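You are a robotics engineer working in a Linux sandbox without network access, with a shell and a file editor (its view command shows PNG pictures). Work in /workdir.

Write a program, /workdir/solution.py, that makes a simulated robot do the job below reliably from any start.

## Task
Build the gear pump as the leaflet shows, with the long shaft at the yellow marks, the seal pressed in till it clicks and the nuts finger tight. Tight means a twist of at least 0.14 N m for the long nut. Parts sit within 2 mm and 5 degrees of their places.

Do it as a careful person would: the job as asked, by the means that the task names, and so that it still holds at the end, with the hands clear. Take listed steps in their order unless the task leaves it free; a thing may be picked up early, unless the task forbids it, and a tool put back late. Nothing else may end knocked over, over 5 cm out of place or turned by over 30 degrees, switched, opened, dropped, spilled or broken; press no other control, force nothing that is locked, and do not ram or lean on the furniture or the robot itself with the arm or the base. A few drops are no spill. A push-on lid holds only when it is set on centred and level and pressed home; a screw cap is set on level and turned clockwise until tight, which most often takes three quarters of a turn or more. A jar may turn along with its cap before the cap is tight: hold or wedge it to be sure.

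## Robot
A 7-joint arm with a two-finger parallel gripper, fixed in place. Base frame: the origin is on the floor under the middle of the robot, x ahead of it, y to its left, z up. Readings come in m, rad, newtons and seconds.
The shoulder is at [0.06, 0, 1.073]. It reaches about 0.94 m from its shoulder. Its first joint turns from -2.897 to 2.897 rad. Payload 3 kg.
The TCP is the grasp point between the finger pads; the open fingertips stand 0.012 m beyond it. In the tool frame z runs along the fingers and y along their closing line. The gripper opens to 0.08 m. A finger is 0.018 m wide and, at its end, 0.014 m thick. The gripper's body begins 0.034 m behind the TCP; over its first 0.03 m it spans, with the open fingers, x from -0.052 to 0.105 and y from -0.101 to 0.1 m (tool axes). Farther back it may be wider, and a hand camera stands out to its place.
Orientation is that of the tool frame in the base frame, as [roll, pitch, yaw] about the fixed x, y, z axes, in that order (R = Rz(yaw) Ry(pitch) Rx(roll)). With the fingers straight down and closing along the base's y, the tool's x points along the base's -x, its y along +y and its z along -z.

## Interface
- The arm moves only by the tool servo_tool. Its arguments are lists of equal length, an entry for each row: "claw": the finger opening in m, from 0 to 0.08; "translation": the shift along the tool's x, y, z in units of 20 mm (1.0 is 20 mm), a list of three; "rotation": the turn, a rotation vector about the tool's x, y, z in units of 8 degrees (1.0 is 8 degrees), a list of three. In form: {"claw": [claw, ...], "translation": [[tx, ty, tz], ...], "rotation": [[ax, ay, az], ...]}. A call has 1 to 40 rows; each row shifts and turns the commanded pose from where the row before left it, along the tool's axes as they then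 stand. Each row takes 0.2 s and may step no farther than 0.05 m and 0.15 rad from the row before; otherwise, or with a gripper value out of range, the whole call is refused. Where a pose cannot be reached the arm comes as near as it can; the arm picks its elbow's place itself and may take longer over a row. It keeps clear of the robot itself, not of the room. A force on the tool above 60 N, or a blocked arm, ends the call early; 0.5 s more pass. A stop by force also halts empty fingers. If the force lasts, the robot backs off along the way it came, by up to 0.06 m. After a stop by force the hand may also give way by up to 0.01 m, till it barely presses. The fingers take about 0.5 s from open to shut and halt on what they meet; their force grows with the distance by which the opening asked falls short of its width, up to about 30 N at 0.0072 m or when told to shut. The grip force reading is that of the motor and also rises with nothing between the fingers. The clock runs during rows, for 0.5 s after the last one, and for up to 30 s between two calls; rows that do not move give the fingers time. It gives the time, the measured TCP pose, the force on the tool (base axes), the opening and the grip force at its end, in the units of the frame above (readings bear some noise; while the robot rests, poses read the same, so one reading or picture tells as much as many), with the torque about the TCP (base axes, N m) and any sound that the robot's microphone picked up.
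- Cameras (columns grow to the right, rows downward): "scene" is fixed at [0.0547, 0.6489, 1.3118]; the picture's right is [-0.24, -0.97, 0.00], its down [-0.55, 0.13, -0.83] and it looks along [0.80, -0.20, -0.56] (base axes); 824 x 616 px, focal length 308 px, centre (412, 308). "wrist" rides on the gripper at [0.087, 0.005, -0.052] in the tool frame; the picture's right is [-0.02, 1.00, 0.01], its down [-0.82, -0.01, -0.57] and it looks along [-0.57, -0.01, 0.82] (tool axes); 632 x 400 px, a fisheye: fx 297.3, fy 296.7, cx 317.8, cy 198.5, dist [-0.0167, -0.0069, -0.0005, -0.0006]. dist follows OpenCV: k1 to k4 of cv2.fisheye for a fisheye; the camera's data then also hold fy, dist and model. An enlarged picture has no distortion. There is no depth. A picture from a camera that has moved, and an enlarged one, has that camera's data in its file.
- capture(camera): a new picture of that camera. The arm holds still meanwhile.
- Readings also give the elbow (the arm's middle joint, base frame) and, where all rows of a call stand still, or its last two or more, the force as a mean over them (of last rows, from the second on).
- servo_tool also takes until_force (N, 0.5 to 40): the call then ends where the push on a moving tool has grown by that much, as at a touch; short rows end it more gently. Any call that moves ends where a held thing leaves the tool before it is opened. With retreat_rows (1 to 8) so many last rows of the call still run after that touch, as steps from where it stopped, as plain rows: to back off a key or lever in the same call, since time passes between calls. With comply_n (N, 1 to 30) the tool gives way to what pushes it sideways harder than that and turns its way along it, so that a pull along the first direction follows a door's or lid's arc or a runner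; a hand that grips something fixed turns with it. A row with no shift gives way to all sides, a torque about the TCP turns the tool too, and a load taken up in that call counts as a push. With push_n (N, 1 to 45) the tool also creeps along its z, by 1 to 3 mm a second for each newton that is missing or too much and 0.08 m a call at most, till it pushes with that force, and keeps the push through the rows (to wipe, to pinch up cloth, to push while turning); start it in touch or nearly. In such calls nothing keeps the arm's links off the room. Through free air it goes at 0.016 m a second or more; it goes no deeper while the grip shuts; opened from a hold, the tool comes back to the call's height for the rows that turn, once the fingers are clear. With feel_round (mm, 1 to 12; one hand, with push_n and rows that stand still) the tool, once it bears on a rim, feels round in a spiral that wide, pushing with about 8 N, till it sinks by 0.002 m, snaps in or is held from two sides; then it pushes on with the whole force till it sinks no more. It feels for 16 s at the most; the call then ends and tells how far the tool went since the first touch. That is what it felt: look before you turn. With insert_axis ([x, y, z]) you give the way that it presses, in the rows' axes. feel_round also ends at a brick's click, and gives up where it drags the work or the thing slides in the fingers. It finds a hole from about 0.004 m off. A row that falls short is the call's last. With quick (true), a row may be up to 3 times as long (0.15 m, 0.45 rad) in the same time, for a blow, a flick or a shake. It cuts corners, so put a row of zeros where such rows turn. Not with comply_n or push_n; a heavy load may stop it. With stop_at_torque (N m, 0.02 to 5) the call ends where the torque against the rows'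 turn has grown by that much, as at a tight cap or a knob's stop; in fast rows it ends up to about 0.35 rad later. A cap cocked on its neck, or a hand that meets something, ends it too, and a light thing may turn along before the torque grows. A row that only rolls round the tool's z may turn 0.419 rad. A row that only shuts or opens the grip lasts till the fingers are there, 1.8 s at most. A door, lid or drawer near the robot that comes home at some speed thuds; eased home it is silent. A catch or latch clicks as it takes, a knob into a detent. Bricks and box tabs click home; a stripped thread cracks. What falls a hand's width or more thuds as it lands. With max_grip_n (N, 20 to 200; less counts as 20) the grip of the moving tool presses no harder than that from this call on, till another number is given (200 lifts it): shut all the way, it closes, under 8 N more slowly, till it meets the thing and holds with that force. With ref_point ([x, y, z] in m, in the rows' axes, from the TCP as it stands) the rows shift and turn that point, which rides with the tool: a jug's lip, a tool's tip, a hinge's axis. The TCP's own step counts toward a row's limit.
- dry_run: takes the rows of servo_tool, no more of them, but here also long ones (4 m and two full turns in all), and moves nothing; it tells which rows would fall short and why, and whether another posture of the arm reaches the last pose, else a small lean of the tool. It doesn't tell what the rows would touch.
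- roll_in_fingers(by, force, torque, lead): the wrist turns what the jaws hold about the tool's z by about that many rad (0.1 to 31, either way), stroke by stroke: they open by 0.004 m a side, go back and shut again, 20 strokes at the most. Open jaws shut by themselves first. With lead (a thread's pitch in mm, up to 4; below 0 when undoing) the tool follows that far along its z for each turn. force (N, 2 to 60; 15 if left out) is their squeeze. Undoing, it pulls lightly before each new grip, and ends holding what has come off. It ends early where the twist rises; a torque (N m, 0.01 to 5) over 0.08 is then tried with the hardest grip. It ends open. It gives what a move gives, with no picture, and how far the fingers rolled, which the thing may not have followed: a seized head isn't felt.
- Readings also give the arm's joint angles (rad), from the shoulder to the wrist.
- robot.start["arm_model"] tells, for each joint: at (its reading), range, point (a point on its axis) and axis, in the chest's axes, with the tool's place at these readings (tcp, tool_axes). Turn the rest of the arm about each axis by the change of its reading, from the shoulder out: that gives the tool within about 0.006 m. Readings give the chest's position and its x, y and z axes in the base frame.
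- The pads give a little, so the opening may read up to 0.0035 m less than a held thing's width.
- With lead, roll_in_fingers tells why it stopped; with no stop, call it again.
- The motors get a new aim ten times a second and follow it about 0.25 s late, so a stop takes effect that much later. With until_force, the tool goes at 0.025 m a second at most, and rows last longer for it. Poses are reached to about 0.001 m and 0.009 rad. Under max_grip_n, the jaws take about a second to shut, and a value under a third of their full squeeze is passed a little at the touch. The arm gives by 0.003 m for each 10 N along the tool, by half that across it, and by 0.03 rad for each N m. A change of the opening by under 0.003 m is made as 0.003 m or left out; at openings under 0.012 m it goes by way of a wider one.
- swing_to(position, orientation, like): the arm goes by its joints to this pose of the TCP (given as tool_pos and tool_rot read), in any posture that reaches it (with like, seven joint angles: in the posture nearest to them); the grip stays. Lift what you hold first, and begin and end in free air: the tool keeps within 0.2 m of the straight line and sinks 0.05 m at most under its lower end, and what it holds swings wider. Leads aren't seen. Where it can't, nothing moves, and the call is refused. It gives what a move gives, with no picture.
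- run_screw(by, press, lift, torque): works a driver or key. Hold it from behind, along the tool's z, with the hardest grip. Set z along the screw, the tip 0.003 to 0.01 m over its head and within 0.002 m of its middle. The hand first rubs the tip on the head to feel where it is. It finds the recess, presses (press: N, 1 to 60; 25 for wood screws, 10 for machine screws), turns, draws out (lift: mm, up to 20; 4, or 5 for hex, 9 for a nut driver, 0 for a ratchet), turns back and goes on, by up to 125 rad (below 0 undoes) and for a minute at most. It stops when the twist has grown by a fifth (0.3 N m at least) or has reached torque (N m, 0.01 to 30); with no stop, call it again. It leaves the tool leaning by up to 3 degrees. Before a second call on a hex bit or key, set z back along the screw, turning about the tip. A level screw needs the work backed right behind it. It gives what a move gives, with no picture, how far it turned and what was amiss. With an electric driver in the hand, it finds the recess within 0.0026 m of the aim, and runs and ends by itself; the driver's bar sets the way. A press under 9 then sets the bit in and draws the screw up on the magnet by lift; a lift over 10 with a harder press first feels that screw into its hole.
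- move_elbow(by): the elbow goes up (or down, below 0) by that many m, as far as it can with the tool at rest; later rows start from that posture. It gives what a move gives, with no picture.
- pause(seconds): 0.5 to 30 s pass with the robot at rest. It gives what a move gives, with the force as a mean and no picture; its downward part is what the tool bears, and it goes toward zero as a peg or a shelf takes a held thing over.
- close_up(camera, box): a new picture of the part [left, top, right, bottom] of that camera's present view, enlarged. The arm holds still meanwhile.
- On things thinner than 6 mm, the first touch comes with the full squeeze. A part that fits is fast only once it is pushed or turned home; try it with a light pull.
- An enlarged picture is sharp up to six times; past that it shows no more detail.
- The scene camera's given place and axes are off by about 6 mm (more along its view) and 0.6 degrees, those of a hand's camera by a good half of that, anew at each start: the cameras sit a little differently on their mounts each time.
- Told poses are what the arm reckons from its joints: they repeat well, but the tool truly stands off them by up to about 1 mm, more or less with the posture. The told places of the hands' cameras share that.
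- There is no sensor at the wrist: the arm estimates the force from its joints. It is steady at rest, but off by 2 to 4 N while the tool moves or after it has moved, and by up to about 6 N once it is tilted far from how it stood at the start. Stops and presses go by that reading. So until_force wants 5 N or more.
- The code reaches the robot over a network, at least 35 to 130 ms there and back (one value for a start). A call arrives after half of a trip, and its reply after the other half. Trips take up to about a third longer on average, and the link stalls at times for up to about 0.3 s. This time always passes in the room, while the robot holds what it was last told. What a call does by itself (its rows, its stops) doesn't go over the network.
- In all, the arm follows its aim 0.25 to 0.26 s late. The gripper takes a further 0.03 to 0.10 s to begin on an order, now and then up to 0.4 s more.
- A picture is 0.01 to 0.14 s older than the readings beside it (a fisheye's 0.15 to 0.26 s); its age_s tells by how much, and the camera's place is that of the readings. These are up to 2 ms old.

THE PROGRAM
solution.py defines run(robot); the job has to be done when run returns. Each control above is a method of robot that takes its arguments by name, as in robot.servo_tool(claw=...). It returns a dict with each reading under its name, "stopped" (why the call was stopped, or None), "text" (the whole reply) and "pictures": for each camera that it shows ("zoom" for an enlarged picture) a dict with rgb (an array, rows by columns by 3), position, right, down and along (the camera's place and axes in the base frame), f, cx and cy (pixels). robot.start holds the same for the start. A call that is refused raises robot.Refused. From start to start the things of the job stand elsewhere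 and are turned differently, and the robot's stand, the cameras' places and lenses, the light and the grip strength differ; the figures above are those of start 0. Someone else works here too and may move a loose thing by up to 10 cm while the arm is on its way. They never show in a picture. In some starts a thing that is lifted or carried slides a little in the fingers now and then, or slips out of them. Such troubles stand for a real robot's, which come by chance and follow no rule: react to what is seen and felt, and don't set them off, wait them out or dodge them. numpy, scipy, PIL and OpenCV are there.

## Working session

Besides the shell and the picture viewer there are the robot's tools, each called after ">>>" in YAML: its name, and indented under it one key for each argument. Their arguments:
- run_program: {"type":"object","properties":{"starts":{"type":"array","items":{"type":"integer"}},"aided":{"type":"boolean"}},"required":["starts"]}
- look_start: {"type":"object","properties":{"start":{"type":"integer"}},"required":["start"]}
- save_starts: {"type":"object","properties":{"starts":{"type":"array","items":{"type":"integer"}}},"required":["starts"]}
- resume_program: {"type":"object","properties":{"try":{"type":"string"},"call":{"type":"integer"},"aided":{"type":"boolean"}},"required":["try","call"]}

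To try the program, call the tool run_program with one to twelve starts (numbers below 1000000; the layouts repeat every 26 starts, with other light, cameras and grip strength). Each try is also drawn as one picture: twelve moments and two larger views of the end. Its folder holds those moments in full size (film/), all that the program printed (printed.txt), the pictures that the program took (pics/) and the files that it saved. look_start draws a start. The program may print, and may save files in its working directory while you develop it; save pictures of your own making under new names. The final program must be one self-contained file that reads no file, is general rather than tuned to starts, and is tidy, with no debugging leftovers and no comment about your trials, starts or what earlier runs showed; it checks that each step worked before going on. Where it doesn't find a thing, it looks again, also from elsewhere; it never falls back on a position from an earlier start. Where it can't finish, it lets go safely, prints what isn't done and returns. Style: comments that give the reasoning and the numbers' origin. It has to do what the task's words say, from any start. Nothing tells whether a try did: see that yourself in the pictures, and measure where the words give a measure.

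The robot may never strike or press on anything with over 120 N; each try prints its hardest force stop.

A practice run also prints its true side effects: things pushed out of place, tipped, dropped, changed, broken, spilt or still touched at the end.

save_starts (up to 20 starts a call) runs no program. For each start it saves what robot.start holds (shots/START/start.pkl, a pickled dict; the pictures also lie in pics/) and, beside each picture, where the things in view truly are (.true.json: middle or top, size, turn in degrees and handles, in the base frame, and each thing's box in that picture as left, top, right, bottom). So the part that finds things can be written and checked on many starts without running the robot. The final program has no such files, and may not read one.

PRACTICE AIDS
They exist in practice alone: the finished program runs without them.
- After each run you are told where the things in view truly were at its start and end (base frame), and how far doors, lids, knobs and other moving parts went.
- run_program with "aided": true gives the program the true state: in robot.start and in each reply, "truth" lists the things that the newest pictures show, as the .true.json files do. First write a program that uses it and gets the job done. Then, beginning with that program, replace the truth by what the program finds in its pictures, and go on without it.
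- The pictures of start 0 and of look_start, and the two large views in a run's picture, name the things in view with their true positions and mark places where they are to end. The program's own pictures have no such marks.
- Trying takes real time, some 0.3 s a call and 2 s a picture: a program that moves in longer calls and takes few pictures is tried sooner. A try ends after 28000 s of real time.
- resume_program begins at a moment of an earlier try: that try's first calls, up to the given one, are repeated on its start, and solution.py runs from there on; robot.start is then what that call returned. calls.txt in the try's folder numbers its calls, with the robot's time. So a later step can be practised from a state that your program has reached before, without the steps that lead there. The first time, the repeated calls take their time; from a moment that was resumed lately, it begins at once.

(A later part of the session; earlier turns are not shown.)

>>> run_program:
  starts: [208,211,212,213,215,217,218,220,221,223,230,231]
  aided: true

```text
start 208: the program ran to its end; ended at 265 s after 199 calls; force stops 0; side effects: none; picture: runs/030_start208/film.png
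truly, at the start (base frame, m): drive gear middle [0.784, 0.354, 0.79], turned -50.0 degrees; idler gear middle [0.821, 0.309, 0.779], turned -50.0 degrees; journal bush middle [0.694, 0.167, 0.757], turned -76.0 degrees; dowel pin middle [0.853, 0.239, 0.774], turned 159.0 degrees; side plate middle [0.572, 0.617, 0.76], turned -50.0 degrees; journal bush middle [0.642, 0.135, 0.757], turned -178.0 degrees; dowel pin middle [0.895, 0.22, 0.774], turned 91.0 degrees; side plate middle [0.483, 0.725, 0.76], turned -50.0 degrees; gear housing middle [0.374, 0.648, 0.76], turned -27.0 degrees; pump front cover middle [0.493, 0.434, 0.761], turned -61.0 degrees; thick washer middle [0.324, 0.611, 0.76], turned 121.0 degrees; thick washer middle [0.357, 0.572, 0.76], turned -68.0 degrees; thick washer middle [0.391, 0.533, 0.76], turned -56.0 degrees; thick washer middle [0.424, 0.493, 0.76], turned 108.0 degrees; shaft seal middle [0.782, 0.26, 0.755], turned 153.0 degrees; long nut middle [0.55, 0.26, 0.757], turned 143.0 degrees
truly, at the end (base frame, m): drive gear middle [0.784, 0.354, 0.79], turned -50.0 degrees; idler gear middle [0.821, 0.309, 0.779], turned -50.0 degrees; journal bush middle [0.547, 0.33, 0.757], turned -91.0 degrees; dowel pin middle [0.853, 0.239, 0.774], turned 159.0 degrees; side plate middle [0.573, 0.617, 0.76], turned -50.0 degrees; journal bush middle [0.646, 0.295, 0.757], turned 179.0 degrees; dowel pin middle [0.895, 0.22, 0.774], turned 91.0 degrees; side plate middle [0.483, 0.725, 0.76], turned -50.0 degrees; gear housing middle [0.374, 0.648, 0.76], turned -27.0 degrees; pump front cover middle [0.493, 0.434, 0.761], turned -61.0 degrees; thick washer middle [0.324, 0.611, 0.76], turned 121.0 degrees; thick washer middle [0.357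, 0.572, 0.76], turned -68.0 degrees; thick washer middle [0.391, 0.533, 0.76], turned -56.0 degrees; thick washer middle [0.424, 0.493, 0.76], turned 108.0 degrees; shaft seal middle [0.782, 0.26, 0.755], turned 153.0 degrees; long nut middle [0.55, 0.26, 0.757], turned 143.0 degrees
Not finished: the bush cannot be gripped squarely. Still to be fitted: bush, bush, dowel, dowel, side plate, housing, drive gear, idler gear, side plate, cover, seal, washer, washer, washer, washer, nut, nut, nut, nut.

start 211: the program ran to its end; ended at 1329 s after 845 calls; force stops 0; side effects: none; picture: runs/030_start211/film.png
truly, at the start (base frame, m): drive gear middle [0.694, 0.289, 0.792], turned -48.0 degrees; idler gear middle [0.73, 0.249, 0.781], turned -48.0 degrees; journal bush middle [0.459, 0.207, 0.761], turned 61.0 degrees; side plate middle [0.485, 0.527, 0.764], turned -48.0 degrees; journal bush middle [0.711, 0.029, 0.761], turned -56.0 degrees; side plate middle [0.398, 0.624, 0.764], turned -48.0 degrees; gear housing middle [0.138, 0.544, 0.756], turned -104.0 degrees; pump front cover middle [0.391, 0.303, 0.765], turned 161.0 degrees; thick washer middle [0.252, 0.512, 0.764], turned -57.0 degrees; thick washer middle [0.286, 0.475, 0.764], turned -38.0 degrees; thick washer middle [0.318, 0.44, 0.764], turned -31.0 degrees; thick washer middle [0.351, 0.403, 0.764], turned -30.0 degrees; shaft seal middle [0.69, 0.176, 0.759], turned -39.0 degrees; long nut middle [0.497, 0.231, 0.761], turned -46.0 degrees; long nut middle [0.641, 0.173, 0.761], turned 143.0 degrees; long nut middle [0.655, 0.125, 0.761], turned 87.0 degrees
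truly, at the end (base frame, m): drive gear middle [0.577, 0.405, 0.817], turned -42.0 degrees; side plate middle [0.585, 0.396, 0.795], turned -48.0 degrees; side plate middle [0.585, 0.396, 0.818], turned -48.0 degrees; gear housing middle [0.585, 0.396, 0.807], turned -48.0 degrees; pump front cover middle [0.585, 0.396, 0.83], turned -48.0 degrees; thick washer middle [0.598, 0.356, 0.842], turned -64.0 degrees; thick washer middle [0.546, 0.414, 0.842], turned -33.0 degrees; thick washer middle [0.624, 0.38, 0.842], turned -24.0 degrees; thick washer middle [0.572, 0.437, 0.842], turned -46.0 degrees; shaft seal middle [0.577, 0.406, 0.838], turned -39.0 degrees; long nut middle [0.572, 0.437, 0.851], turned 148.0 degrees; long nut middle [0.599, 0.355, 0.851], turned -25.0 degrees; long nut middle [0.625, 0.379, 0.851], turned -95.0 degrees; long nut middle [0.546, 0.413, 0.851], turned 24.0 degrees; gear pump board middle [0.526, 0.342, 0.76], turned -48.0 degrees; pump rear cover middle [0.585, 0.396, 0.803], turned -48.0 degrees
seal: the seal slipped out of the fingers; trying again
The pump is built.

start 212: the program ran to its end; ended at 580 s after 425 calls; force stops 0; side effects: none; picture: runs/030_start212/film.png
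truly, at the start (base frame, m): drive gear middle [0.828, 0.257, 0.792], turned -51.0 degrees; idler gear middle [0.833, 0.129, 0.779], turned 176.0 degrees; journal bush middle [0.537, 0.357, 0.759], turned -163.0 degrees; dowel pin middle [0.879, 0.156, 0.776], turned 114.0 degrees; side plate middle [0.622, 0.519, 0.763], turned -51.0 degrees; journal bush middle [0.721, 0.176, 0.759], turned 94.0 degrees; dowel pin middle [0.936, 0.123, 0.776], turned -121.0 degrees; side plate middle [0.536, 0.627, 0.763], turned -51.0 degrees; gear housing middle [0.456, 0.521, 0.763], turned -61.0 degrees; pump front cover middle [0.314, 0.542, 0.764], turned 148.0 degrees; thick washer middle [0.377, 0.517, 0.763], turned -51.0 degrees; thick washer middle [0.407, 0.477, 0.763], turned 126.0 degrees; thick washer middle [0.443, 0.438, 0.763], turned -61.0 degrees; thick washer middle [0.474, 0.396, 0.763], turned 112.0 degrees; shaft seal middle [0.879, 0.079, 0.758], turned -126.0 degrees; long nut middle [0.751, 0.211, 0.76], turned 147.0 degrees
truly, at the end (base frame, m): drive gear middle [0.713, 0.388, 0.819], turned -51.0 degrees; idler gear middle [0.579, 0.224, 0.779], turned 180.0 degrees; dowel pin middle [0.738, 0.391, 0.804], turned 135.0 degrees; side plate middle [0.722, 0.377, 0.796], turned -51.0 degrees; journal bush middle [0.73, 0.367, 0.787], turned -103.0 degrees; dowel pin middle [0.705, 0.364, 0.804], turned -148.0 degrees; side plate middle [0.536, 0.627, 0.763], turned -51.0 degrees; gear housing middle [0.722, 0.378, 0.808], turned -51.0 degrees; pump front cover middle [0.314, 0.542, 0.764], turned 148.0 degrees; thick washer middle [0.377, 0.517, 0.763], turned -51.0 degrees; thick washer middle [0.408, 0.477, 0.763], turned 126.0 degrees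; thick washer middle [0.443, 0.438, 0.763], turned -61.0 degrees; thick washer middle [0.474, 0.396, 0.763], turned 112.0 degrees; shaft seal middle [0.879, 0.079, 0.758], turned -126.0 degrees; long nut middle [0.751, 0.211, 0.76], turned 147.0 degrees; long nut middle [0.763, 0.156, 0.76], turned -10.0 degrees
idler gear: the idler gear cannot be made out in the fingers; trying again
idler gear: the idler gear cannot be made out in the fingers; trying again
idler gear: the idler gear cannot be made out in the fingers; trying again
idler gear: the idler gear cannot be made out in the fingers; trying again
idler gear: the idler gear cannot be made out in the fingers; trying again
idler gear: the idler gear cannot be made out in the fingers; trying again
idler gear: the idler gear cannot be made out in the fingers; trying again
idler gear: the idler gear cannot be made out in the fingers; trying again
idler gear: the idler gear cannot be made out in the fingers; trying again
idler gear: the idler gear cannot be made out in the fingers; trying again
Not finished: the idler gear could not be fitted. Still to be fitted: idler gear, side plate, cover, seal, washer, washer, washer, washer, nut, nut, nut, nut.

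start 213: the program ran to its end; ended at 1279 s after 833 calls; force stops 0; side effects: none; picture: runs/030_start213/film.png
truly, at the start (base frame, m): drive gear middle [0.83, 0.273, 0.789], turned -50.0 degrees; idler gear middle [0.867, 0.231, 0.778], turned -50.0 degrees; journal bush middle [0.683, 0.125, 0.756], turned -100.0 degrees; dowel pin middle [0.886, 0.175, 0.773], turned 163.0 degrees; side plate middle [0.621, 0.526, 0.76], turned -50.0 degrees; journal bush middle [0.594, 0.327, 0.756], turned 6.0 degrees; dowel pin middle [0.94, 0.145, 0.773], turned -176.0 degrees; side plate middle [0.533, 0.629, 0.76], turned -50.0 degrees; gear housing middle [0.569, 0.234, 0.76], turned -43.0 degrees; pump front cover middle [0.368, 0.611, 0.759], turned 124.0 degrees; thick washer middle [0.381, 0.516, 0.76], turned -61.0 degrees; thick washer middle [0.413, 0.477, 0.76], turned -39.0 degrees; thick washer middle [0.445, 0.44, 0.76], turned 119.0 degrees; thick washer middle [0.479, 0.402, 0.76], turned -72.0 degrees; shaft seal middle [0.82, 0.079, 0.755], turned 33.0 degrees; long nut middle [0.626, 0.145, 0.757], turned 30.0 degrees
truly, at the end (base frame, m): drive gear middle [0.714, 0.398, 0.815], turned -49.0 degrees; side plate middle [0.722, 0.389, 0.792], turned -49.0 degrees; side plate middle [0.722, 0.388, 0.816], turned -50.0 degrees; gear housing middle [0.722, 0.389, 0.804], turned -49.0 degrees; pump front cover middle [0.722, 0.388, 0.828], turned -50.0 degrees; thick washer middle [0.735, 0.345, 0.841], turned -62.0 degrees; thick washer middle [0.682, 0.407, 0.841], turned -41.0 degrees; thick washer middle [0.762, 0.369, 0.841], turned 114.0 degrees; thick washer middle [0.71, 0.431, 0.841], turned -70.0 degrees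; shaft seal middle [0.714, 0.398, 0.836], turned 36.0 degrees; long nut middle [0.71, 0.431, 0.85], turned 8.0 degrees; long nut middle [0.734, 0.345, 0.85], turned -169.0 degrees; long nut middle [0.762, 0.369, 0.85], turned -177.0 degrees; long nut middle [0.822, -0.034, 0.757], turned -33.0 degrees; gear pump board middle [0.658, 0.334, 0.755], turned -50.0 degrees; pump rear cover middle [0.722, 0.388, 0.801], turned -50.0 degrees
drive gear: the drive gear slipped out of the fingers; trying again
nut: the jig is not where it was; trying again
nut: the jig is not where it was; trying again
nut: the jig is not where it was; trying again
nut: the jig is not where it was; trying again
nut: the jig is not where it was; trying again
nut: the jig is not where it was; trying again
nut: the jig is not where it was; trying again
nut: the jig is not where it was; trying again
nut: the jig is not where it was; trying again
nut: the jig is not where it was; trying again
Not finished: the nut could not be fitted. Still to be fitted: nut, nut.

start 215: the program ran to its end; ended at 1039 s after 715 calls; force stops 0; side effects: the hand isn't clear of gp washer2; picture: runs/030_start215/film.png
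truly, at the start (base frame, m): drive gear middle [0.831, 0.234, 0.795], turned -51.0 degrees; idler gear middle [0.866, 0.191, 0.784], turned -51.0 degrees; journal bush middle [0.79, 0.043, 0.762], turned 43.0 degrees; dowel pin middle [0.902, 0.147, 0.779], turned -91.0 degrees; side plate middle [0.628, 0.494, 0.765], turned -51.0 degrees; journal bush middle [0.842, 0.091, 0.762], turned -123.0 degrees; dowel pin middle [0.914, 0.093, 0.779], turned 109.0 degrees; side plate middle [0.542, 0.6, 0.765], turned -51.0 degrees; gear housing middle [0.52, 0.443, 0.765], turned 114.0 degrees; pump front cover middle [0.397, 0.382, 0.766], turned 155.0 degrees; thick washer middle [0.385, 0.492, 0.765], turned 120.0 degrees; thick washer middle [0.417, 0.452, 0.765], turned 127.0 degrees; thick washer middle [0.449, 0.413, 0.765], turned -40.0 degrees; thick washer middle [0.48, 0.373, 0.765], turned -57.0 degrees; shaft seal middle [0.837, 0.036, 0.761], turned 115.0 degrees; long nut middle [0.66, 0.155, 0.763], turned 48.0 degrees
truly, at the end (base frame, m): drive gear middle [0.717, 0.364, 0.821], turned -86.0 degrees; side plate middle [0.726, 0.353, 0.799], turned -51.0 degrees; side plate middle [0.726, 0.353, 0.822], turned -51.0 degrees; gear housing middle [0.726, 0.353, 0.81], turned 129.0 degrees; pump front cover middle [0.726, 0.353, 0.835], turned -51.0 degrees; thick washer middle [0.737, 0.31, 0.847], turned 115.0 degrees; thick washer middle [0.685, 0.374, 0.847], turned -113.0 degrees; thick washer middle [0.766, 0.334, 0.847], turned -44.0 degrees; thick washer middle [0.714, 0.397, 0.847], turned -51.0 degrees; shaft seal middle [0.717, 0.363, 0.842], turned 122.0 degrees; long nut middle [0.714, 0.397, 0.856], turned 174.0 degrees; long nut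 middle [0.737, 0.31, 0.857], turned -38.0 degrees; long nut middle [0.721, 0.015, 0.763], turned -170.0 degrees; long nut middle [0.741, -0.013, 0.763], turned -40.0 degrees; pump rear cover middle [0.726, 0.353, 0.807], turned -51.0 degrees; gear pump board middle [0.659, 0.3, 0.761], turned -51.0 degrees
washer: the washer slipped out of the fingers; trying again
nut: the jig is not where it was; trying again
nut: the jig is not where it was; trying again
nut: the jig is not where it was; trying again
nut: the jig is not where it was; trying again
nut: the jig is not where it was; trying again
nut: the jig is not where it was; trying again
nut: the jig is not where it was; trying again
nut: the jig is not where it was; trying again
nut: the jig is not where it was; trying again
nut: the jig is not where it was; trying again
Not finished: the nut could not be fitted. Still to be fitted: nut, nut, nut.
The hand could not be taken clear: there is no clear way for the hand.

start 217: the program ran to its end; ended at 1162 s after 736 calls; force stops 0; side effects: none; picture: runs/030_start217/film.png
truly, at the start (base frame, m): drive gear middle [0.724, 0.432, 0.781], turned -42.0 degrees; idler gear middle [0.767, 0.394, 0.77], turned -42.0 degrees; journal bush middle [0.785, 0.28, 0.748], turned 99.0 degrees; dowel pin middle [0.787, 0.35, 0.765], turned 132.0 degrees; side plate middle [0.477, 0.66, 0.751], turned -42.0 degrees; journal bush middle [0.514, 0.426, 0.748], turned 35.0 degrees; dowel pin middle [0.853, 0.317, 0.765], turned 33.0 degrees; side plate middle [0.373, 0.752, 0.751], turned -42.0 degrees; gear housing middle [0.413, 0.577, 0.751], turned -46.0 degrees; pump front cover middle [0.375, 0.413, 0.752], turned -98.0 degrees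; thick washer middle [0.232, 0.618, 0.751], turned 152.0 degrees; thick washer middle [0.271, 0.583, 0.751], turned -26.0 degrees; thick washer middle [0.309, 0.548, 0.751], turned 111.0 degrees; thick washer middle [0.349, 0.515, 0.751], turned -26.0 degrees; shaft seal middle [0.739, 0.293, 0.746], turned 74.0 degrees; long nut middle [0.587, 0.247, 0.748], turned -88.0 degrees
truly, at the end (base frame, m): drive gear middle [0.588, 0.543, 0.808], turned -41.0 degrees; side plate middle [0.598, 0.534, 0.785], turned -42.0 degrees; side plate middle [0.598, 0.534, 0.809], turned -42.0 degrees; gear housing middle [0.598, 0.534, 0.797], turned -42.0 degrees; pump front cover middle [0.598, 0.534, 0.822], turned -42.0 degrees; thick washer middle [0.617, 0.492, 0.834], turned 151.0 degrees; thick washer middle [0.554, 0.548, 0.834], turned -19.0 degrees; thick washer middle [0.642, 0.521, 0.834], turned 104.0 degrees; thick washer middle [0.579, 0.576, 0.834], turned -30.0 degrees; shaft seal middle [0.588, 0.543, 0.83], turned 76.0 degrees; long nut middle [0.579, 0.576, 0.843], turned -165.0 degrees; long nut middle [0.642, 0.521, 0.849], turned 120.0 degrees; long nut middle [0.617, 0.492, 0.843], turned 83.0 degrees; long nut middle [0.772, 0.161, 0.748], turned 163.0 degrees; gear pump board middle [0.54, 0.47, 0.747], turned -42.0 degrees; pump rear cover middle [0.598, 0.534, 0.793], turned -42.0 degrees
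nut: the jig is not where it was; trying again
nut: the jig is not where it was; trying again
nut: the jig is not where it was; trying again
nut: the jig is not where it was; trying again
nut: the jig is not where it was; trying again
nut: the jig is not where it was; trying again
nut: the jig is not where it was; trying again
nut: the jig is not where it was; trying again
nut: the jig is not where it was; trying again
nut: the jig is not where it was; trying again
Not finished: the nut could not be fitted. Still to be fitted: nut, nut.

start 218: the program ran to its end; ended at 526 s after 389 calls; force stops 0; side effects: none; picture: runs/030_start218/film.png
truly, at the start (base frame, m): drive gear middle [0.785, 0.302, 0.79], turned -52.0 degrees; idler gear middle [0.82, 0.257, 0.779], turned -52.0 degrees; journal bush middle [0.431, 0.383, 0.757], turned 159.0 degrees; dowel pin middle [0.855, 0.213, 0.774], turned -52.0 degrees; side plate middle [0.585, 0.564, 0.761], turned -52.0 degrees; journal bush middle [0.714, 0.516, 0.75], turned 47.0 degrees; dowel pin middle [0.878, 0.147, 0.774], turned 49.0 degrees; side plate middle [0.501, 0.672, 0.761], turned -52.0 degrees; gear housing middle [0.297, 0.593, 0.761], turned 65.0 degrees; pump front cover middle [0.52, 0.283, 0.762], turned -162.0 degrees; thick washer middle [0.342, 0.566, 0.761], turned 116.0 degrees; thick washer middle [0.375, 0.526, 0.761], turned -59.0 degrees; thick washer middle [0.403, 0.486, 0.761], turned -68.0 degrees; thick washer middle [0.435, 0.447, 0.761], turned 126.0 degrees; shaft seal middle [0.895, 0.097, 0.756], turned 108.0 degrees; long nut middle [0.634, 0.169, 0.758], turned 52.0 degrees
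truly, at the end (base frame, m): drive gear middle [0.785, 0.302, 0.79], turned -52.0 degrees; idler gear middle [0.82, 0.257, 0.779], turned -52.0 degrees; journal bush middle [0.673, 0.433, 0.785], turned 76.0 degrees; dowel pin middle [0.855, 0.213, 0.774], turned -52.0 degrees; side plate middle [0.585, 0.564, 0.761], turned -52.0 degrees; journal bush middle [0.714, 0.516, 0.75], turned 47.0 degrees; dowel pin middle [0.878, 0.147, 0.774], turned 49.0 degrees; side plate middle [0.501, 0.672, 0.761], turned -52.0 degrees; gear housing middle [0.297, 0.593, 0.761], turned 65.0 degrees; pump front cover middle [0.52, 0.283, 0.762], turned -162.0 degrees; thick washer middle [0.342, 0.566, 0.761], turned 116.0 degrees; thick washer middle [0.375, 0.526, 0.761], turned -59.0 degrees; thick washer middle [0.403, 0.486, 0.761], turned -68.0 degrees; thick washer middle [0.435, 0.447, 0.761], turned 126.0 degrees; shaft seal middle [0.895, 0.097, 0.756], turned 108.0 degrees; long nut middle [0.634, 0.169, 0.758], turned 52.0 degrees
bush: the fingers find no room at the bush; trying again
bush: the fingers find no room at the bush; trying again
bush: the fingers find no room at the bush; trying again
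bush: the fingers find no room at the bush; trying again
bush: the fingers find no room at the bush; trying again
bush: the fingers find no room at the bush; trying again
bush: the fingers find no room at the bush; trying again
bush: the fingers find no room at the bush; trying again
bush: the fingers find no room at the bush; trying again
bush: the fingers find no room at the bush; trying again
Not finished: the bush could not be fitted. Still to be fitted: bush, dowel, dowel, side plate, housing, drive gear, idler gear, side plate, cover, seal, washer, washer, washer, washer, nut, nut, nut, nut.

start 220: the program ran to its end; ended at 652 s after 555 calls; force stops 0; side effects: none; picture: runs/030_start220/film.png
truly, at the start (base frame, m): drive gear middle [0.779, 0.16, 0.787], turned -50.0 degrees; idler gear middle [0.814, 0.118, 0.777], turned -50.0 degrees; journal bush middle [0.572, 0.237, 0.756], turned -123.0 degrees; side plate middle [0.58, 0.407, 0.759], turned -50.0 degrees; dowel pin middle [0.89, 0.011, 0.772], turned -77.0 degrees; side plate middle [0.496, 0.508, 0.759], turned -50.0 degrees; gear housing middle [0.583, 0.123, 0.759], turned -2.0 degrees; pump front cover middle [0.361, 0.484, 0.76], turned -143.0 degrees; thick washer middle [0.346, 0.401, 0.759], turned -52.0 degrees; thick washer middle [0.378, 0.365, 0.759], turned 121.0 degrees; thick washer middle [0.407, 0.327, 0.759], turned 148.0 degrees; thick washer middle [0.44, 0.29, 0.759], turned 119.0 degrees; shaft seal middle [0.799, -0.044, 0.754], turned -115.0 degrees; long nut middle [0.685, -0.029, 0.756], turned 4.0 degrees; long nut middle [0.767, -0.133, 0.756], turned 46.0 degrees
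truly, at the end (base frame, m): drive gear middle [0.779, 0.159, 0.787], turned -50.0 degrees; idler gear middle [0.814, 0.118, 0.777], turned -50.0 degrees; journal bush middle [0.668, 0.283, 0.782], turned 171.0 degrees; dowel pin middle [0.818, 0.323, 0.746], turned -157.0 degrees; side plate middle [0.58, 0.407, 0.759], turned -50.0 degrees; journal bush middle [0.685, 0.263, 0.782], turned -127.0 degrees; dowel pin middle [0.692, 0.286, 0.799], turned -115.0 degrees; side plate middle [0.496, 0.508, 0.759], turned -50.0 degrees; gear housing middle [0.583, 0.122, 0.759], turned -2.0 degrees; pump front cover middle [0.361, 0.484, 0.76], turned -143.0 degrees; thick washer middle [0.346, 0.401, 0.759], turned -52.0 degrees; thick washer middle [0.378, 0.365, 0.759], turned 121.0 degrees; thick washer middle [0.407, 0.327, 0.759], turned 148.0 degrees; thick washer middle [0.44, 0.29, 0.759], turned 119.0 degrees; shaft seal middle [0.799, -0.044, 0.754], turned -115.0 degrees; long nut middle [0.609, 0.008, 0.756], turned -159.0 degrees
dowel: a move through free air ended early (stopped in row 9: the force on the tool changed by as much as was asked; the commanded pose now lies on the row's line, as far along as the tool got); trying again
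dowel: the dowel is not to be seen in its place; trying again
dowel: the fingers find no room at the dowel; trying again
dowel: the fingers find no room at the dowel; trying again
dowel: the fingers find no room at the dowel; trying again
dowel: the fingers find no room at the dowel; trying again
dowel: the fingers find no room at the dowel; trying again
dowel: the fingers find no room at the dowel; trying again
dowel: the fingers find no room at the dowel; trying again
dowel: the fingers find no room at the dowel; trying again
dowel: the fingers find no room at the dowel; trying again
dowel: the fingers find no room at the dowel; trying again
Not finished: the dowel could not be fitted. Still to be fitted: dowel, side plate, housing, drive gear, idler gear, side plate, cover, seal, washer, washer, washer, washer, nut, nut, nut, nut.

start 221: the program ran to its end; ended at 233 s after 174 calls; force stops 0; side effects: none; picture: runs/030_start221/film.png
truly, at the start (base frame, m): drive gear middle [0.684, 0.349, 0.787], turned -43.0 degrees; idler gear middle [0.727, 0.31, 0.776], turned -43.0 degrees; journal bush middle [0.719, 0.045, 0.754], turned -61.0 degrees; dowel pin middle [0.769, 0.271, 0.771], turned -101.0 degrees; side plate middle [0.44, 0.582, 0.757], turned -43.0 degrees; journal bush middle [0.831, 0.252, 0.754], turned -171.0 degrees; dowel pin middle [0.811, 0.231, 0.771], turned -126.0 degrees; side plate middle [0.338, 0.677, 0.757], turned -43.0 degrees; gear housing middle [0.443, 0.286, 0.757], turned 113.0 degrees; pump front cover middle [0.187, 0.47, 0.758], turned 118.0 degrees; thick washer middle [0.193, 0.545, 0.757], turned 135.0 degrees; thick washer middle [0.231, 0.51, 0.757], turned -46.0 degrees; thick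 washer middle [0.271, 0.474, 0.757], turned -29.0 degrees; thick washer middle [0.308, 0.44, 0.757], turned 144.0 degrees; shaft seal middle [0.786, 0.182, 0.752], turned -150.0 degrees; long nut middle [0.587, 0.221, 0.754], turned -41.0 degrees
truly, at the end (base frame, m): drive gear middle [0.684, 0.349, 0.787], turned -43.0 degrees; idler gear middle [0.727, 0.31, 0.776], turned -43.0 degrees; journal bush middle [0.401, 0.415, 0.754], turned -74.0 degrees; dowel pin middle [0.769, 0.271, 0.771], turned -101.0 degrees; side plate middle [0.44, 0.582, 0.757], turned -43.0 degrees; journal bush middle [0.831, 0.252, 0.754], turned -171.0 degrees; dowel pin middle [0.811, 0.231, 0.771], turned -126.0 degrees; side plate middle [0.338, 0.677, 0.757], turned -43.0 degrees; gear housing middle [0.443, 0.286, 0.757], turned 113.0 degrees; pump front cover middle [0.187, 0.47, 0.758], turned 118.0 degrees; thick washer middle [0.193, 0.545, 0.757], turned 135.0 degrees; thick washer middle [0.231, 0.51, 0.757], turned -46.0 degrees; thick washer middle [0.271, 0.474, 0.757], turned -29.0 degrees; thick washer middle [0.308, 0.44, 0.757], turned 144.0 degrees; shaft seal middle [0.786, 0.182, 0.752], turned -150.0 degrees; long nut middle [0.587, 0.221, 0.754], turned -41.0 degrees
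Not finished: the bush cannot be gripped squarely. Still to be fitted: bush, bush, dowel, dowel, side plate, housing, drive gear, idler gear, side plate, cover, seal, washer, washer, washer, washer, nut, nut, nut, nut.

start 223: the program ran to its end; ended at 1314 s after 820 calls; force stops 0; side effects: none; picture: runs/030_start223/film.png
truly, at the start (base frame, m): drive gear middle [0.724, 0.29, 0.79], turned -41.0 degrees; idler gear middle [0.765, 0.254, 0.78], turned -41.0 degrees; journal bush middle [0.615, 0.107, 0.759], turned -138.0 degrees; dowel pin middle [0.805, 0.219, 0.775], turned -41.0 degrees; side plate middle [0.493, 0.499, 0.762], turned -41.0 degrees; journal bush middle [0.808, 0.18, 0.759], turned 138.0 degrees; dowel pin middle [0.838, 0.165, 0.775], turned 153.0 degrees; side plate middle [0.395, 0.584, 0.762], turned -41.0 degrees; gear housing middle [0.414, 0.433, 0.762], turned 143.0 degrees; pump front cover middle [0.496, 0.304, 0.763], turned -146.0 degrees; thick washer middle [0.266, 0.458, 0.762], turned 130.0 degrees; thick washer middle [0.302, 0.428, 0.762], turned 135.0 degrees; thick washer middle [0.338, 0.395, 0.762], turned 136.0 degrees; thick washer middle [0.374, 0.363, 0.762], turned 121.0 degrees; shaft seal middle [0.797, 0.084, 0.758], turned -78.0 degrees; long nut middle [0.618, 0.231, 0.759], turned 136.0 degrees
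truly, at the end (base frame, m): drive gear middle [0.598, 0.392, 0.815], turned -40.0 degrees; side plate middle [0.607, 0.384, 0.794], turned -41.0 degrees; side plate middle [0.607, 0.384, 0.816], turned -41.0 degrees; gear housing middle [0.607, 0.384, 0.805], turned 139.0 degrees; pump front cover middle [0.607, 0.384, 0.828], turned -41.0 degrees; thick washer middle [0.625, 0.346, 0.84], turned 145.0 degrees; thick washer middle [0.566, 0.396, 0.84], turned 150.0 degrees; thick washer middle [0.648, 0.372, 0.84], turned 136.0 degrees; thick washer middle [0.589, 0.423, 0.84], turned 120.0 degrees; shaft seal middle [0.597, 0.392, 0.835], turned -74.0 degrees; long nut middle [0.625, 0.345, 0.848], turned 49.0 degrees; long nut middle [0.648, 0.372, 0.848], turned -138.0 degrees; long nut middle [0.589, 0.422, 0.848], turned -132.0 degrees; long nut middle [0.566, 0.396, 0.848], turned -81.0 degrees; gear pump board middle [0.553, 0.323, 0.758], turned -41.0 degrees; pump rear cover middle [0.607, 0.384, 0.801], turned -41.0 degrees
nut: the nut is not where it was; trying again
The pump is built.

start 230: the program ran to its end; ended at 407 s after 309 calls; force stops 0; side effects: none; picture: runs/030_start230/film.png
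truly, at the start (base frame, m): drive gear middle [0.799, 0.14, 0.787], turned -50.0 degrees; idler gear middle [0.711, 0.041, 0.774], turned 171.0 degrees; journal bush middle [0.567, 0.082, 0.754], turned 178.0 degrees; dowel pin middle [0.872, 0.051, 0.771], turned 157.0 degrees; side plate middle [0.588, 0.401, 0.757], turned -50.0 degrees; journal bush middle [0.707, 0.124, 0.754], turned 72.0 degrees; dowel pin middle [0.919, 0.025, 0.771], turned 158.0 degrees; side plate middle [0.499, 0.508, 0.757], turned -50.0 degrees; gear housing middle [0.565, 0.243, 0.757], turned 131.0 degrees; pump front cover middle [0.319, 0.329, 0.758], turned 139.0 degrees; thick washer middle [0.34, 0.396, 0.757], turned -49.0 degrees; thick washer middle [0.374, 0.355, 0.757], turned -39.0 degrees; thick washer middle [0.405, 0.317, 0.757], turned 118.0 degrees; thick washer middle [0.439, 0.278, 0.757], turned -71.0 degrees; shaft seal middle [0.835, -0.098, 0.752], turned 6.0 degrees; long nut middle [0.607, 0.043, 0.754], turned 47.0 degrees
truly, at the end (base frame, m): drive gear middle [0.799, 0.14, 0.787], turned -50.0 degrees; idler gear middle [0.711, 0.041, 0.774], turned 171.0 degrees; journal bush middle [0.681, 0.27, 0.782], turned 96.0 degrees; dowel pin middle [0.706, 0.274, 0.799], turned 140.0 degrees; side plate middle [0.689, 0.26, 0.791], turned -50.0 degrees; journal bush middle [0.698, 0.25, 0.782], turned -108.0 degrees; dowel pin middle [0.673, 0.246, 0.799], turned 128.0 degrees; side plate middle [0.499, 0.508, 0.757], turned -50.0 degrees; gear housing middle [0.509, 0.149, 0.757], turned 120.0 degrees; pump front cover middle [0.319, 0.329, 0.758], turned 139.0 degrees; thick washer middle [0.34, 0.396, 0.757], turned -49.0 degrees; thick washer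 middle [0.374, 0.355, 0.757], turned -39.0 degrees; thick washer middle [0.405, 0.317, 0.757], turned 118.0 degrees; thick washer middle [0.439, 0.278, 0.757], turned -71.0 degrees; shaft seal middle [0.835, -0.098, 0.752], turned 6.0 degrees; long nut middle [0.607, 0.043, 0.754], turned 47.0 degrees
bush: the bush is not where it was; trying again
housing: the jig is not where it was; trying again
housing: the jig is not where it was; trying again
housing: the jig is not where it was; trying again
housing: the jig is not where it was; trying again
housing: the jig is not where it was; trying again
housing: the jig is not where it was; trying again
housing: the jig is not where it was; trying again
housing: the jig is not where it was; trying again
housing: the jig is not where it was; trying again
housing: the jig is not where it was; trying again
Not finished: the housing could not be fitted. Still to be fitted: housing, drive gear, idler gear, side plate, cover, seal, washer, washer, washer, washer, nut, nut, nut, nut.

start 231: the program ran to its end; ended at 1285 s after 796 calls; force stops 0; side effects: none; picture: runs/030_start231/film.png
truly, at the start (base frame, m): drive gear middle [0.68, 0.341, 0.792], turned -45.0 degrees; idler gear middle [0.719, 0.302, 0.781], turned -45.0 degrees; journal bush middle [0.625, 0.121, 0.76], turned -102.0 degrees; dowel pin middle [0.758, 0.262, 0.776], turned 130.0 degrees; side plate middle [0.457, 0.573, 0.763], turned -45.0 degrees; dowel pin middle [0.797, 0.223, 0.776], turned -40.0 degrees; side plate middle [0.363, 0.668, 0.763], turned -45.0 degrees; gear housing middle [0.37, 0.375, 0.763], turned 156.0 degrees; pump front cover middle [0.202, 0.61, 0.764], turned 40.0 degrees; thick washer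 middle [0.222, 0.548, 0.763], turned 130.0 degrees; thick washer middle [0.255, 0.513, 0.763], turned -49.0 degrees; thick washer middle [0.292, 0.478, 0.763], turned -44.0 degrees; thick washer middle [0.327, 0.443, 0.763], turned 127.0 degrees; shaft seal middle [0.758, 0.137, 0.758], turned -157.0 degrees; long nut middle [0.517, 0.262, 0.76], turned -11.0 degrees; long nut middle [0.571, 0.082, 0.752], turned 34.0 degrees
truly, at the end (base frame, m): drive gear middle [0.558, 0.456, 0.818], turned -45.0 degrees; side plate middle [0.566, 0.446, 0.795], turned -45.0 degrees; side plate middle [0.566, 0.447, 0.818], turned -45.0 degrees; gear housing middle [0.566, 0.447, 0.807], turned 135.0 degrees; pump front cover middle [0.566, 0.447, 0.831], turned -45.0 degrees; thick washer middle [0.581, 0.406, 0.843], turned 130.0 degrees; thick washer middle [0.526, 0.462, 0.843], turned -44.0 degrees; thick washer middle [0.607, 0.431, 0.843], turned -49.0 degrees; thick washer middle [0.551, 0.487, 0.843], turned 127.0 degrees; shaft seal middle [0.557, 0.456, 0.838], turned -152.0 degrees; long nut middle [0.582, 0.405, 0.852], turned 33.0 degrees; long nut middle [0.607, 0.431, 0.852], turned 89.0 degrees; long nut middle [0.551, 0.488, 0.852], turned 34.0 degrees; long nut middle [0.525, 0.462, 0.852], turned -99.0 degrees; gear pump board middle [0.507, 0.388, 0.759], turned -45.0 degrees; pump rear cover middle [0.566, 0.447, 0.803], turned -45.0 degrees
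The pump is built.
```

```bash
cd /workdir
for s in 211 223 231; do echo == $s; dev/lg 030_start$s | grep -E "TORQUE|roll_in_fingers the|roll_in_fingers None|heard|END" | cut -c1-230; done; for s in 208 221; do echo == $s; dev/lg 030_start$s | awk '/STEP 0 /,0' | head -14 | cut -c1-200; done
```

```text
== 211
460|594|1683 ! servo_tool None heard: snap [-12.8 -0.3 61] [1.4, 2.1, 43.2] 0.0135
628|840|3558 ! roll_in_fingers the twist at the wrist rose to the torque asked for fingers rolled: 0.733 | strokes: 2 | stopped: the twist at the wrist rose to the torque asked for [-39.4 18.1 65.2] [0.9, 0.9, 0.5] 0.0198
691|977|4202 ! roll_in_fingers the twist at the wrist rose to the torque asked for fingers rolled: 0.733 | strokes: 2 | stopped: the twist at the wrist rose to the torque asked for [39.8 -18.2 64.3] [1.5, 0.6, 0.3] 0.0198
756|1104|5059 ! roll_in_fingers the twist at the wrist rose to the torque asked for fingers rolled: 1.658 | strokes: 3 | stopped: the twist at the wrist rose to the torque asked for [39.6 18 65] [-0.3, 0.7, 1.5] 0.0198
811|1230|5813 ! roll_in_fingers the twist at the wrist rose to the torque asked for fingers rolled: 0.716 | strokes: 2 | stopped: the twist at the wrist rose to the torque asked for [-39.1 -18.5 64.9] [-0.4, 0.9, 0.8] 0.0198
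817|1247|5912 ! roll_in_fingers the twist at the wrist rose to the torque asked for fingers rolled: 0.017 | strokes: 2 | stopped: the twist at the wrist rose to the torque asked for [-38.9 -17.7 65.2] [0.0, 1.1, 1.3] 0.0198
820|1260|5915 TORQUE 0.2 nut turned 2.7 deg jig 0.0 deg 
822|1261|6033 ! roll_in_fingers None fingers rolled: 0.995 | strokes: 2 [-38.7 -17.7 65] [-0.5, 1.4, 0.2] 0.0201
825|1276|6036 TORQUE 0.3 nut turned 0.9 deg jig -0.1 deg 
827|1277|6112 ! roll_in_fingers None fingers rolled: 0.995 | strokes: 1 [-39.6 -16.8 65.5] [0.9, -0.4, 0.6] 0.0205
830|1286|6115 TORQUE 0.4 nut turned -0.3 deg jig -0.0 deg 
832|1287|6216 ! roll_in_fingers None fingers rolled: 0.995 | strokes: 1 [-38.8 -18.7 64.8] [0.4, 0.3, 1.5] 0.0205
835|1300|6219 TORQUE 0.55 nut turned -0.1 deg jig -0.1 deg 
837|1302|6321 ! roll_in_fingers None fingers rolled: 0.995 | strokes: 1 [-40.4 -17.9 64.8] [-0.3, 0.8, 0.7] 0.0208
840|1316|6325 TORQUE 0.8 nut turned 0.1 deg jig -0.0 deg 
845|1328|6334 END
== 223
435|591|1515 ! servo_tool None heard: snap [-12.2 -0.2 60.2] [0.1, 0.4, 20.0] 0.0134
626|867|3041 ! roll_in_fingers the twist at the wrist rose to the torque asked for fingers rolled: 0.541 | strokes: 2 | stopped: the twist at the wrist rose to the torque asked for [-38.3 17.9 63.3] [0.2, -1.2, 0.4] 0.0197
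680|976|3639 ! roll_in_fingers the twist at the wrist rose to the torque asked for fingers rolled: 1.379 | strokes: 3 | stopped: the twist at the wrist rose to the torque asked for [38 -17 63.7] [-0.2, 0.7, 0.2] 0.0197
732|1088|4200 ! roll_in_fingers the twist at the wrist rose to the torque asked for fingers rolled: 1.937 | strokes: 3 | stopped: the twist at the wrist rose to the torque asked for [38.6 17.6 63.9] [-0.7, -2.1, -1.1] 0.0197
786|1209|4977 ! roll_in_fingers the twist at the wrist rose to the torque asked for fingers rolled: 1.937 | strokes: 3 | stopped: the twist at the wrist rose to the torque asked for [-38.1 -17.1 64.4] [-1.1, -2.3, -1.1] 0.0197
792|1236|5074 ! roll_in_fingers the twist at the wrist rose to the torque asked for fingers rolled: 0.035 | strokes: 2 | stopped: the twist at the wrist rose to the torque asked for [-38.2 -16.7 64.5] [0.5, -1.4, 0.3] 0.0197
795|1248|5077 TORQUE 0.2 nut turned 0.7 deg jig 0.0 deg 
797|1250|5161 ! roll_in_fingers None fingers rolled: 0.995 | strokes: 1 [-38.5 -17.4 63.4] [-0.4, -1.6, -0.1] 0.0197
800|1258|5165 TORQUE 0.3 nut turned 0.2 deg jig -0.0 deg 
802|1260|5243 ! roll_in_fingers None fingers rolled: 0.995 | strokes: 1 [-38 -17.7 63.5] [0.3, -0.7, 0.7] 0.0199
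805|1268|5246 TORQUE 0.4 nut turned 0.3 deg jig 0.0 deg 
807|1269|5379 ! roll_in_fingers None fingers rolled: 0.995 | strokes: 1 [-38 -17.7 63.4] [1.0, -0.9, -0.1] 0.0208
810|1284|5403 TORQUE 0.55 nut turned 0.3 deg jig -0.0 deg 
812|1286|5525 ! roll_in_fingers None fingers rolled: 0.995 | strokes: 1 [-38.3 -17.2 62.6] [-1.8, 0.0, 0.1] 0.0197
815|1300|5528 TORQUE 0.8 nut turned -0.1 deg jig 0.0 deg 
820|1314|5537 END
== 231
422|573|1450 ! servo_tool None heard: snap [-12.7 -0.3 61.3] [3.9, 0.6, 25.3] 0.0129
581|806|2706 ! roll_in_fingers the twist at the wrist rose to the torque asked for fingers rolled: 0.209 | strokes: 2 | stopped: the twist at the wrist rose to the torque asked for [-40.3 18.2 65.7] [0.4, 0.9, 0.0] 0.02
640|927|3369 ! roll_in_fingers the twist at the wrist rose to the torque asked for fingers rolled: 1.431 | strokes: 3 | stopped: the twist at the wrist rose to the torque asked for [39.8 -17.8 65.5] [-0.1, 1.0, 0.0] 0.02
701|1050|3950 ! roll_in_fingers the twist at the wrist rose to the torque asked for fingers rolled: 0.367 | strokes: 2 | stopped: the twist at the wrist rose to the torque asked for [40.4 18 66.3] [0.2, -0.7, 0.6] 0.02
762|1176|4655 ! roll_in_fingers the twist at the wrist rose to the torque asked for fingers rolled: 1.117 | strokes: 3 | stopped: the twist at the wrist rose to the torque asked for [-39.8 -18.2 65.9] [0.5, -0.6, 0.5] 0.02
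768|1201|4759 ! roll_in_fingers the twist at the wrist rose to the torque asked for fingers rolled: 0.035 | strokes: 2 | stopped: the twist at the wrist rose to the torque asked for [-40.1 -18.3 65.7] [0.5, 0.4, 1.1] 0.02
771|1214|4762 TORQUE 0.2 nut turned 3.5 deg jig -0.0 deg 
773|1215|4844 ! roll_in_fingers None fingers rolled: 0.995 | strokes: 1 [-39.8 -18.4 65.8] [0.4, 0.1, 1.0] 0.0204
776|1223|4847 TORQUE 0.3 nut turned 0.7 deg jig -0.0 deg 
778|1225|4974 ! roll_in_fingers None fingers rolled: 0.995 | strokes: 2 [-40.3 -18.5 66.1] [0.3, 0.2, 1.3] 0.0204
781|1240|4977 TORQUE 0.4 nut turned 0.2 deg jig 0.0 deg 
783|1242|5099 ! roll_in_fingers None fingers rolled: 0.995 | strokes: 2 [-40.2 -19.4 65.7] [0.3, -1.1, 2.1] 0.0207
786|1257|5102 TORQUE 0.55 nut turned 0.1 deg jig -0.0 deg 
788|1258|5219 ! roll_in_fingers None fingers rolled: 0.995 | strokes: 2 [-40.2 -18.3 65.8] [1.2, 0.2, 1.0] 0.0222
791|1273|5222 TORQUE 0.8 nut turned -0.2 deg jig -0.0 deg 
796|1285|5231 END
== 208
100|124|308 STEP 0 bush
100|124|308 pick [240.6 -242.8 -35.8]
104|133|316 see bush 0.69 d [0.2 0.2 0.3][0 0 0] J [240.6 -242.5 -35.5]
109|140|328 see bush 0.55 d [0 0.6 0.7][0 0 0] J [240.3 -241.7 -4.2]
109|140|328 see bush 0.55 d [0 0.6 0.7][0 0 0] J [240.3 -241.6 -4.1]
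109|140|328 held [5.5 -0.3 12.5] [0 -0 -1000] w 16.3 56.1
109|140|328 set_down
113|148|338 see bush 0.53 d [0 -0 0][0 0 0] J [119.6 -136.3 -15.3]
113|148|338 see bush 0.53 d [-0 -0 0][0 0 0] J [119.5 -136.4 -15.3]
120|156|361 press [118.9 -141.7 -24.6] left 2.1 3.5/0 2.3/0 2.1/4 2.1/6 2.1/5 2.1/1
122|158|364 pick [249 -181.3 -35.8]
127|167|370 see bush 0.59 d [-0.2 0.2 0.2][0 0 0] J [248.7 -181.3 -35.6]
131|175|376 see bush 0.61 d [0.1 0.1 -0.1][0 0 0] J [248.6 -181.1 -35.7]
135|182|381 see bush 0.63 d [0.2 -0.1 -0][0 0 0] J [248.8 -181.1 -35.7]
== 221
86|112|295 STEP 0 bush
86|112|296 pick [395.3 -192.3 -34.7]
90|122|303 see bush 0.72 d [-0.2 0.2 -0.6][0 0 0] J [395 -192.2 -35.3]
95|129|313 see bush 0.59 d [0.4 -0.4 -0.2][0 0 0] J [395.3 -192 -3.1]
95|129|313 see bush 0.59 d [0.4 -0.4 -0.2][0 0 0] J [395.3 -192 -3.1]
95|129|313 held [5.6 0.1 13.5] [-0 -0 -1000] w 16.6 35.1
95|129|313 set_down
99|140|327 see bush 0.61 d [-0.1 0 -0][0 0 0] J [-90.1 -136.8 -15.2]
107|149|356 press [-91.6 -141.7 -23.7] left 2.3 4.1/-0 2.8/-0 2.3/2 2.3/7 2.4/4 2.3/6 2.3/-0
109|152|360 pick [-89.9 -136.5 -35.2]
112|155|364 see bush 0.72 d [-0.8 0.4 0.3][0 0 0] J [-90 -137.3 -34.9]
117|162|372 see bush 0.64 d [-0 -0.2 -0.4][0 0 0] J [-89.6 -137.3 -2.8]
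117|162|372 held [5.1 0.2 13.7] [-0 -0 -1000] w 16.8 35.4
117|162|372 set_down
```

```bash
cd /workdir && for s in 211 213 215; do echo == $s; dev/lg 030_start$s | grep -B7 -A8 "slipped" | cut -c1-190; done; echo == 220; dev/lg 030_start220 | awk '/STEP 3 /,0' | head -34 | cut -c1-260
```

```text
== 211
380|509|1293 STEP 10 seal
380|509|1294 pick [234.3 -71.6 -34.2]
385|518|1299 see seal 0.61 d [-1 -0 -0.1][0 0 0] J [233.6 -72.3 -34.3]
390|524|1305 see seal 0.48 d [0.2 -0.3 -0.9][0 0 0] J [233.5 -72.8 -1.8]
390|524|1305 see seal 0.48 d [0.2 -0.2 -0.9][0 0 0] J [233.5 -72.8 -1.8]
390|524|1305 held [0.3 0.1 11.9] [-0 0 -1000] w 18.5 34.2
392|526|1310 ! swing_to the held thing left the tool; the commanded pose is now the measured one stopped: the held thing left the tool; the commanded pose is now the measured one [75.8 -14.6
392|527|1310 PRINT seal: the seal slipped out of the fingers; trying again
422|547|1336 stock [('nut', 0.8, ([204., -110., -33])), ('nut', 0.78, ([248., -132., -32])), ('nut', 0.76, ([64., -178., -32])), ('nut', 0.74, ([302., -105., -33])), ('was', 0.65, ([-259., -
422|547|1337 pick [98.8 -16.7 -34.6]
426|557|1343 see seal 0.66 d [0.2 -1.5 0.5][0 0 0] J [100 -17.6 -34]
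431|564|1350 see seal 0.53 d [-1 -0.1 0][0 0 0] J [99.6 -17.9 -1.4]
431|564|1350 see seal 0.53 d [-1.1 -0.1 0.1][0 0 0] J [99.7 -17.9 -1.4]
431|564|1350 held [-3.7 0.2 11.6] [-149 -0 -989] w 18.5 33.5
435|568|1355 jig 0.66 [0.3 -0.1 0.2][0 0 -1]
436|568|1356 see seal 0.52 d [0.1 -0.1 -0][0 0 0] J [-13.6 0 79.7]
== 213
329|472|823 see housing 0.56 d [0.2 -0.3 -0.1][0 0 -2] J [-0.2 0.3 13.4]
329|472|823 see housing 0.56 d [0.2 -0.3 -5.1][0 0 -2] J [-0.2 0.3 13.4]
329|472|823 see housing 0.56 d [0.3 -0.3 -15.1][0 0 -1] J [-0.3 0.3 13.5]
329|472|823 STEP 6 drive gear
329|472|823 pick [157.4 6 -2.4]
334|484|831 see drive gear 0.70 d [1 -0.4 1.4][-2 -32 7] J [158.1 6.8 -1.1]
337|488|845 ! servo_tool stopped in row 5: the held thing left the tool; the commanded pose is now the measured one stopped in row 5: the held thing left the tool; the commanded pose is now 
337|490|845 PRINT drive gear: the drive gear slipped out of the fingers; trying again
368|509|874 stock [('sid', 0.84, ([-306., 12., -31])), ('cov', 0.82, ([-399., -124., -31])), ('sea', 0.78, ([298., -128., -36])), ('nut', 0.76, ([161., -226., -34])), ('nut', 0.73, ([123., -
368|509|874 pick [156.5 5.7 -2.1]
372|520|881 see drive gear 0.72 d [1.4 -0.6 1.1][2 -20 -2] J [157.5 6.8 -1]
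377|526|899 see drive gear 0.47 d [0.5 -0.4 -0.4][-9 -2 -241] J [157.5 7 30.6]
377|526|899 see drive gear 0.47 d [0.5 -0.4 -0.4][-9 -2 -241] J [157.5 7 30.6]
377|526|899 held [-3.9 0.3 34.4] [146 -9 -989] w 10.8 52.0
381|533|905 jig 0.75 [-0.1 0.3 0.4][0 0 1]
382|533|906 see drive gear 0.50 d [0.1 0 0.1][2 2 2] J [-13.6 -0.3 59.4]
== 215
501|701|1614 STEP 13 washer
501|701|1614 pick [-270.5 -178.9 -30.8]
506|711|1619 see washer 0.64 d [0.4 -0.2 -0.2][0 0 0] J [-270.1 -178.7 -31]
511|717|1629 see washer 0.50 d [0 -0.1 0][0 0 0] J [-270.3 -178.3 1.3]
511|717|1629 see washer 0.50 d [0 -0.2 0][0 0 0] J [-270.3 -178.3 1.3]
511|717|1629 held [-0.1 -0 10.7] [0 0 -1000] w 16.0 65.9
512|717|1636 ! servo_tool stopped in row 3: the held thing left the tool; the commanded pose is now the measured one heard: thud | stopped in row 3: the held thing left the tool; the command
512|719|1636 PRINT washer: the washer slipped out of the fingers; trying again
542|737|1670 stock [('nut', 0.79, ([185., -183., -33])), ('nut', 0.78, ([113., -175., -33])), ('nut', 0.76, ([295., -218., -34])), ('nut', 0.76, ([260., -217., -34])), ('was', 0.69, ([-321.,
542|737|1670 pick [-279.4 -219.1 -38.2]
546|748|1675 see washer 0.47 d [-0.4 0 -0.5][0 0 0] J [-279.7 -219.4 -38.7]
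551|754|1714 see washer 0.44 d [0 -0.2 -0.1][0 0 0] J [-279.9 -219.6 -7.2]
551|754|1714 see washer 0.44 d [0.1 -0.2 -0.1][0 0 0] J [-280 -219.6 -7.2]
551|754|1714 held [-0.1 -0.1 10.8] [0 0 -1000] w 16.0 66.2
555|760|1720 jig 0.66 [-0.1 -0.2 -0.1][0 0 -1]
556|760|1721 see washer 0.48 d [-0 0.1 0.1][0 0 0] J [-40.4 -18.6 77.4]
== 220
282|387|734 STEP 3 dowel
282|387|736 PRINT dowel: the fingers find no room at the dowel; trying again
313|415|766 stock [('hou', 0.88, ([55., -168., -31])), ('sid', 0.87, ([-297., 12., -30])), ('sid', 0.86, ([-165., 11., -30])), ('cov', 0.86, ([-364., -108., -29])), ('sea', 0.84, ([321., -108., -36])), ('nut', 0.84, ([225., -102., -34])), ('nut', 0.77, ([370.,
313|415|768 PRINT dowel: the fingers find no room at the dowel; trying again
343|446|799 stock [('hou', 0.88, ([55., -168., -31])), ('sid', 0.87, ([-297., 12., -30])), ('sid', 0.86, ([-165., 11., -30])), ('cov', 0.86, ([-364., -108., -29])), ('sea', 0.84, ([321., -108., -36])), ('nut', 0.84, ([225., -102., -34])), ('nut', 0.77, ([370.,
343|446|801 PRINT dowel: the fingers find no room at the dowel; trying again
373|471|829 stock [('hou', 0.88, ([55., -168., -31])), ('sid', 0.87, ([-297., 12., -30])), ('sid', 0.86, ([-165., 11., -30])), ('cov', 0.86, ([-364., -108., -29])), ('sea', 0.84, ([321., -108., -36])), ('nut', 0.84, ([225., -102., -34])), ('nut', 0.77, ([370.,
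373|471|831 PRINT dowel: the fingers find no room at the dowel; trying again
403|500|862 stock [('hou', 0.88, ([55., -168., -31])), ('sid', 0.87, ([-297., 12., -30])), ('sid', 0.86, ([-165., 11., -30])), ('cov', 0.86, ([-364., -108., -29])), ('sea', 0.84, ([321., -108., -36])), ('nut', 0.84, ([225., -102., -34])), ('nut', 0.77, ([370.,
403|500|864 PRINT dowel: the fingers find no room at the dowel; trying again
433|532|897 stock [('hou', 0.88, ([55., -168., -31])), ('sid', 0.87, ([-297., 12., -30])), ('sid', 0.86, ([-165., 11., -30])), ('cov', 0.86, ([-364., -108., -29])), ('sea', 0.84, ([321., -108., -36])), ('nut', 0.84, ([225., -102., -34])), ('nut', 0.77, ([370.,
433|532|899 PRINT dowel: the fingers find no room at the dowel; trying again
463|558|927 stock [('hou', 0.88, ([55., -168., -31])), ('sid', 0.87, ([-297., 12., -30])), ('sid', 0.86, ([-165., 11., -30])), ('cov', 0.86, ([-364., -108., -29])), ('sea', 0.84, ([321., -108., -36])), ('nut', 0.84, ([225., -102., -34])), ('nut', 0.77, ([370.,
463|558|929 PRINT dowel: the fingers find no room at the dowel; trying again
493|585|960 stock [('hou', 0.88, ([55., -168., -31])), ('sid', 0.87, ([-297., 12., -30])), ('sid', 0.86, ([-165., 11., -30])), ('cov', 0.86, ([-364., -108., -29])), ('sea', 0.84, ([321., -108., -36])), ('nut', 0.84, ([225., -102., -34])), ('nut', 0.77, ([370.,
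493|585|962 PRINT dowel: the fingers find no room at the dowel; trying again
523|617|994 stock [('hou', 0.88, ([55., -168., -31])), ('sid', 0.87, ([-297., 12., -30])), ('sid', 0.86, ([-165., 11., -30])), ('cov', 0.86, ([-364., -108., -29])), ('sea', 0.84, ([321., -108., -36])), ('nut', 0.84, ([225., -102., -34])), ('nut', 0.77, ([370.,
523|617|997 PRINT dowel: the fingers find no room at the dowel; trying again
553|644|1026 stock [('hou', 0.88, ([55., -168., -31])), ('sid', 0.87, ([-297., 12., -30])), ('sid', 0.86, ([-165., 11., -30])), ('cov', 0.86, ([-364., -108., -29])), ('sea', 0.84, ([321., -108., -36])), ('nut', 0.84, ([225., -102., -34])), ('nut', 0.77, ([370.
553|644|1028 PRINT dowel: the fingers find no room at the dowel; trying again
553|644|1028 PRINT Not finished: the dowel could not be fitted Still to be fitted: dowel, side plate, housing, drive gear, idler gear, side plate, cover, seal, washer, washer, washer, washer, nut, nut, nut, nut.
555|652|1034 END
```

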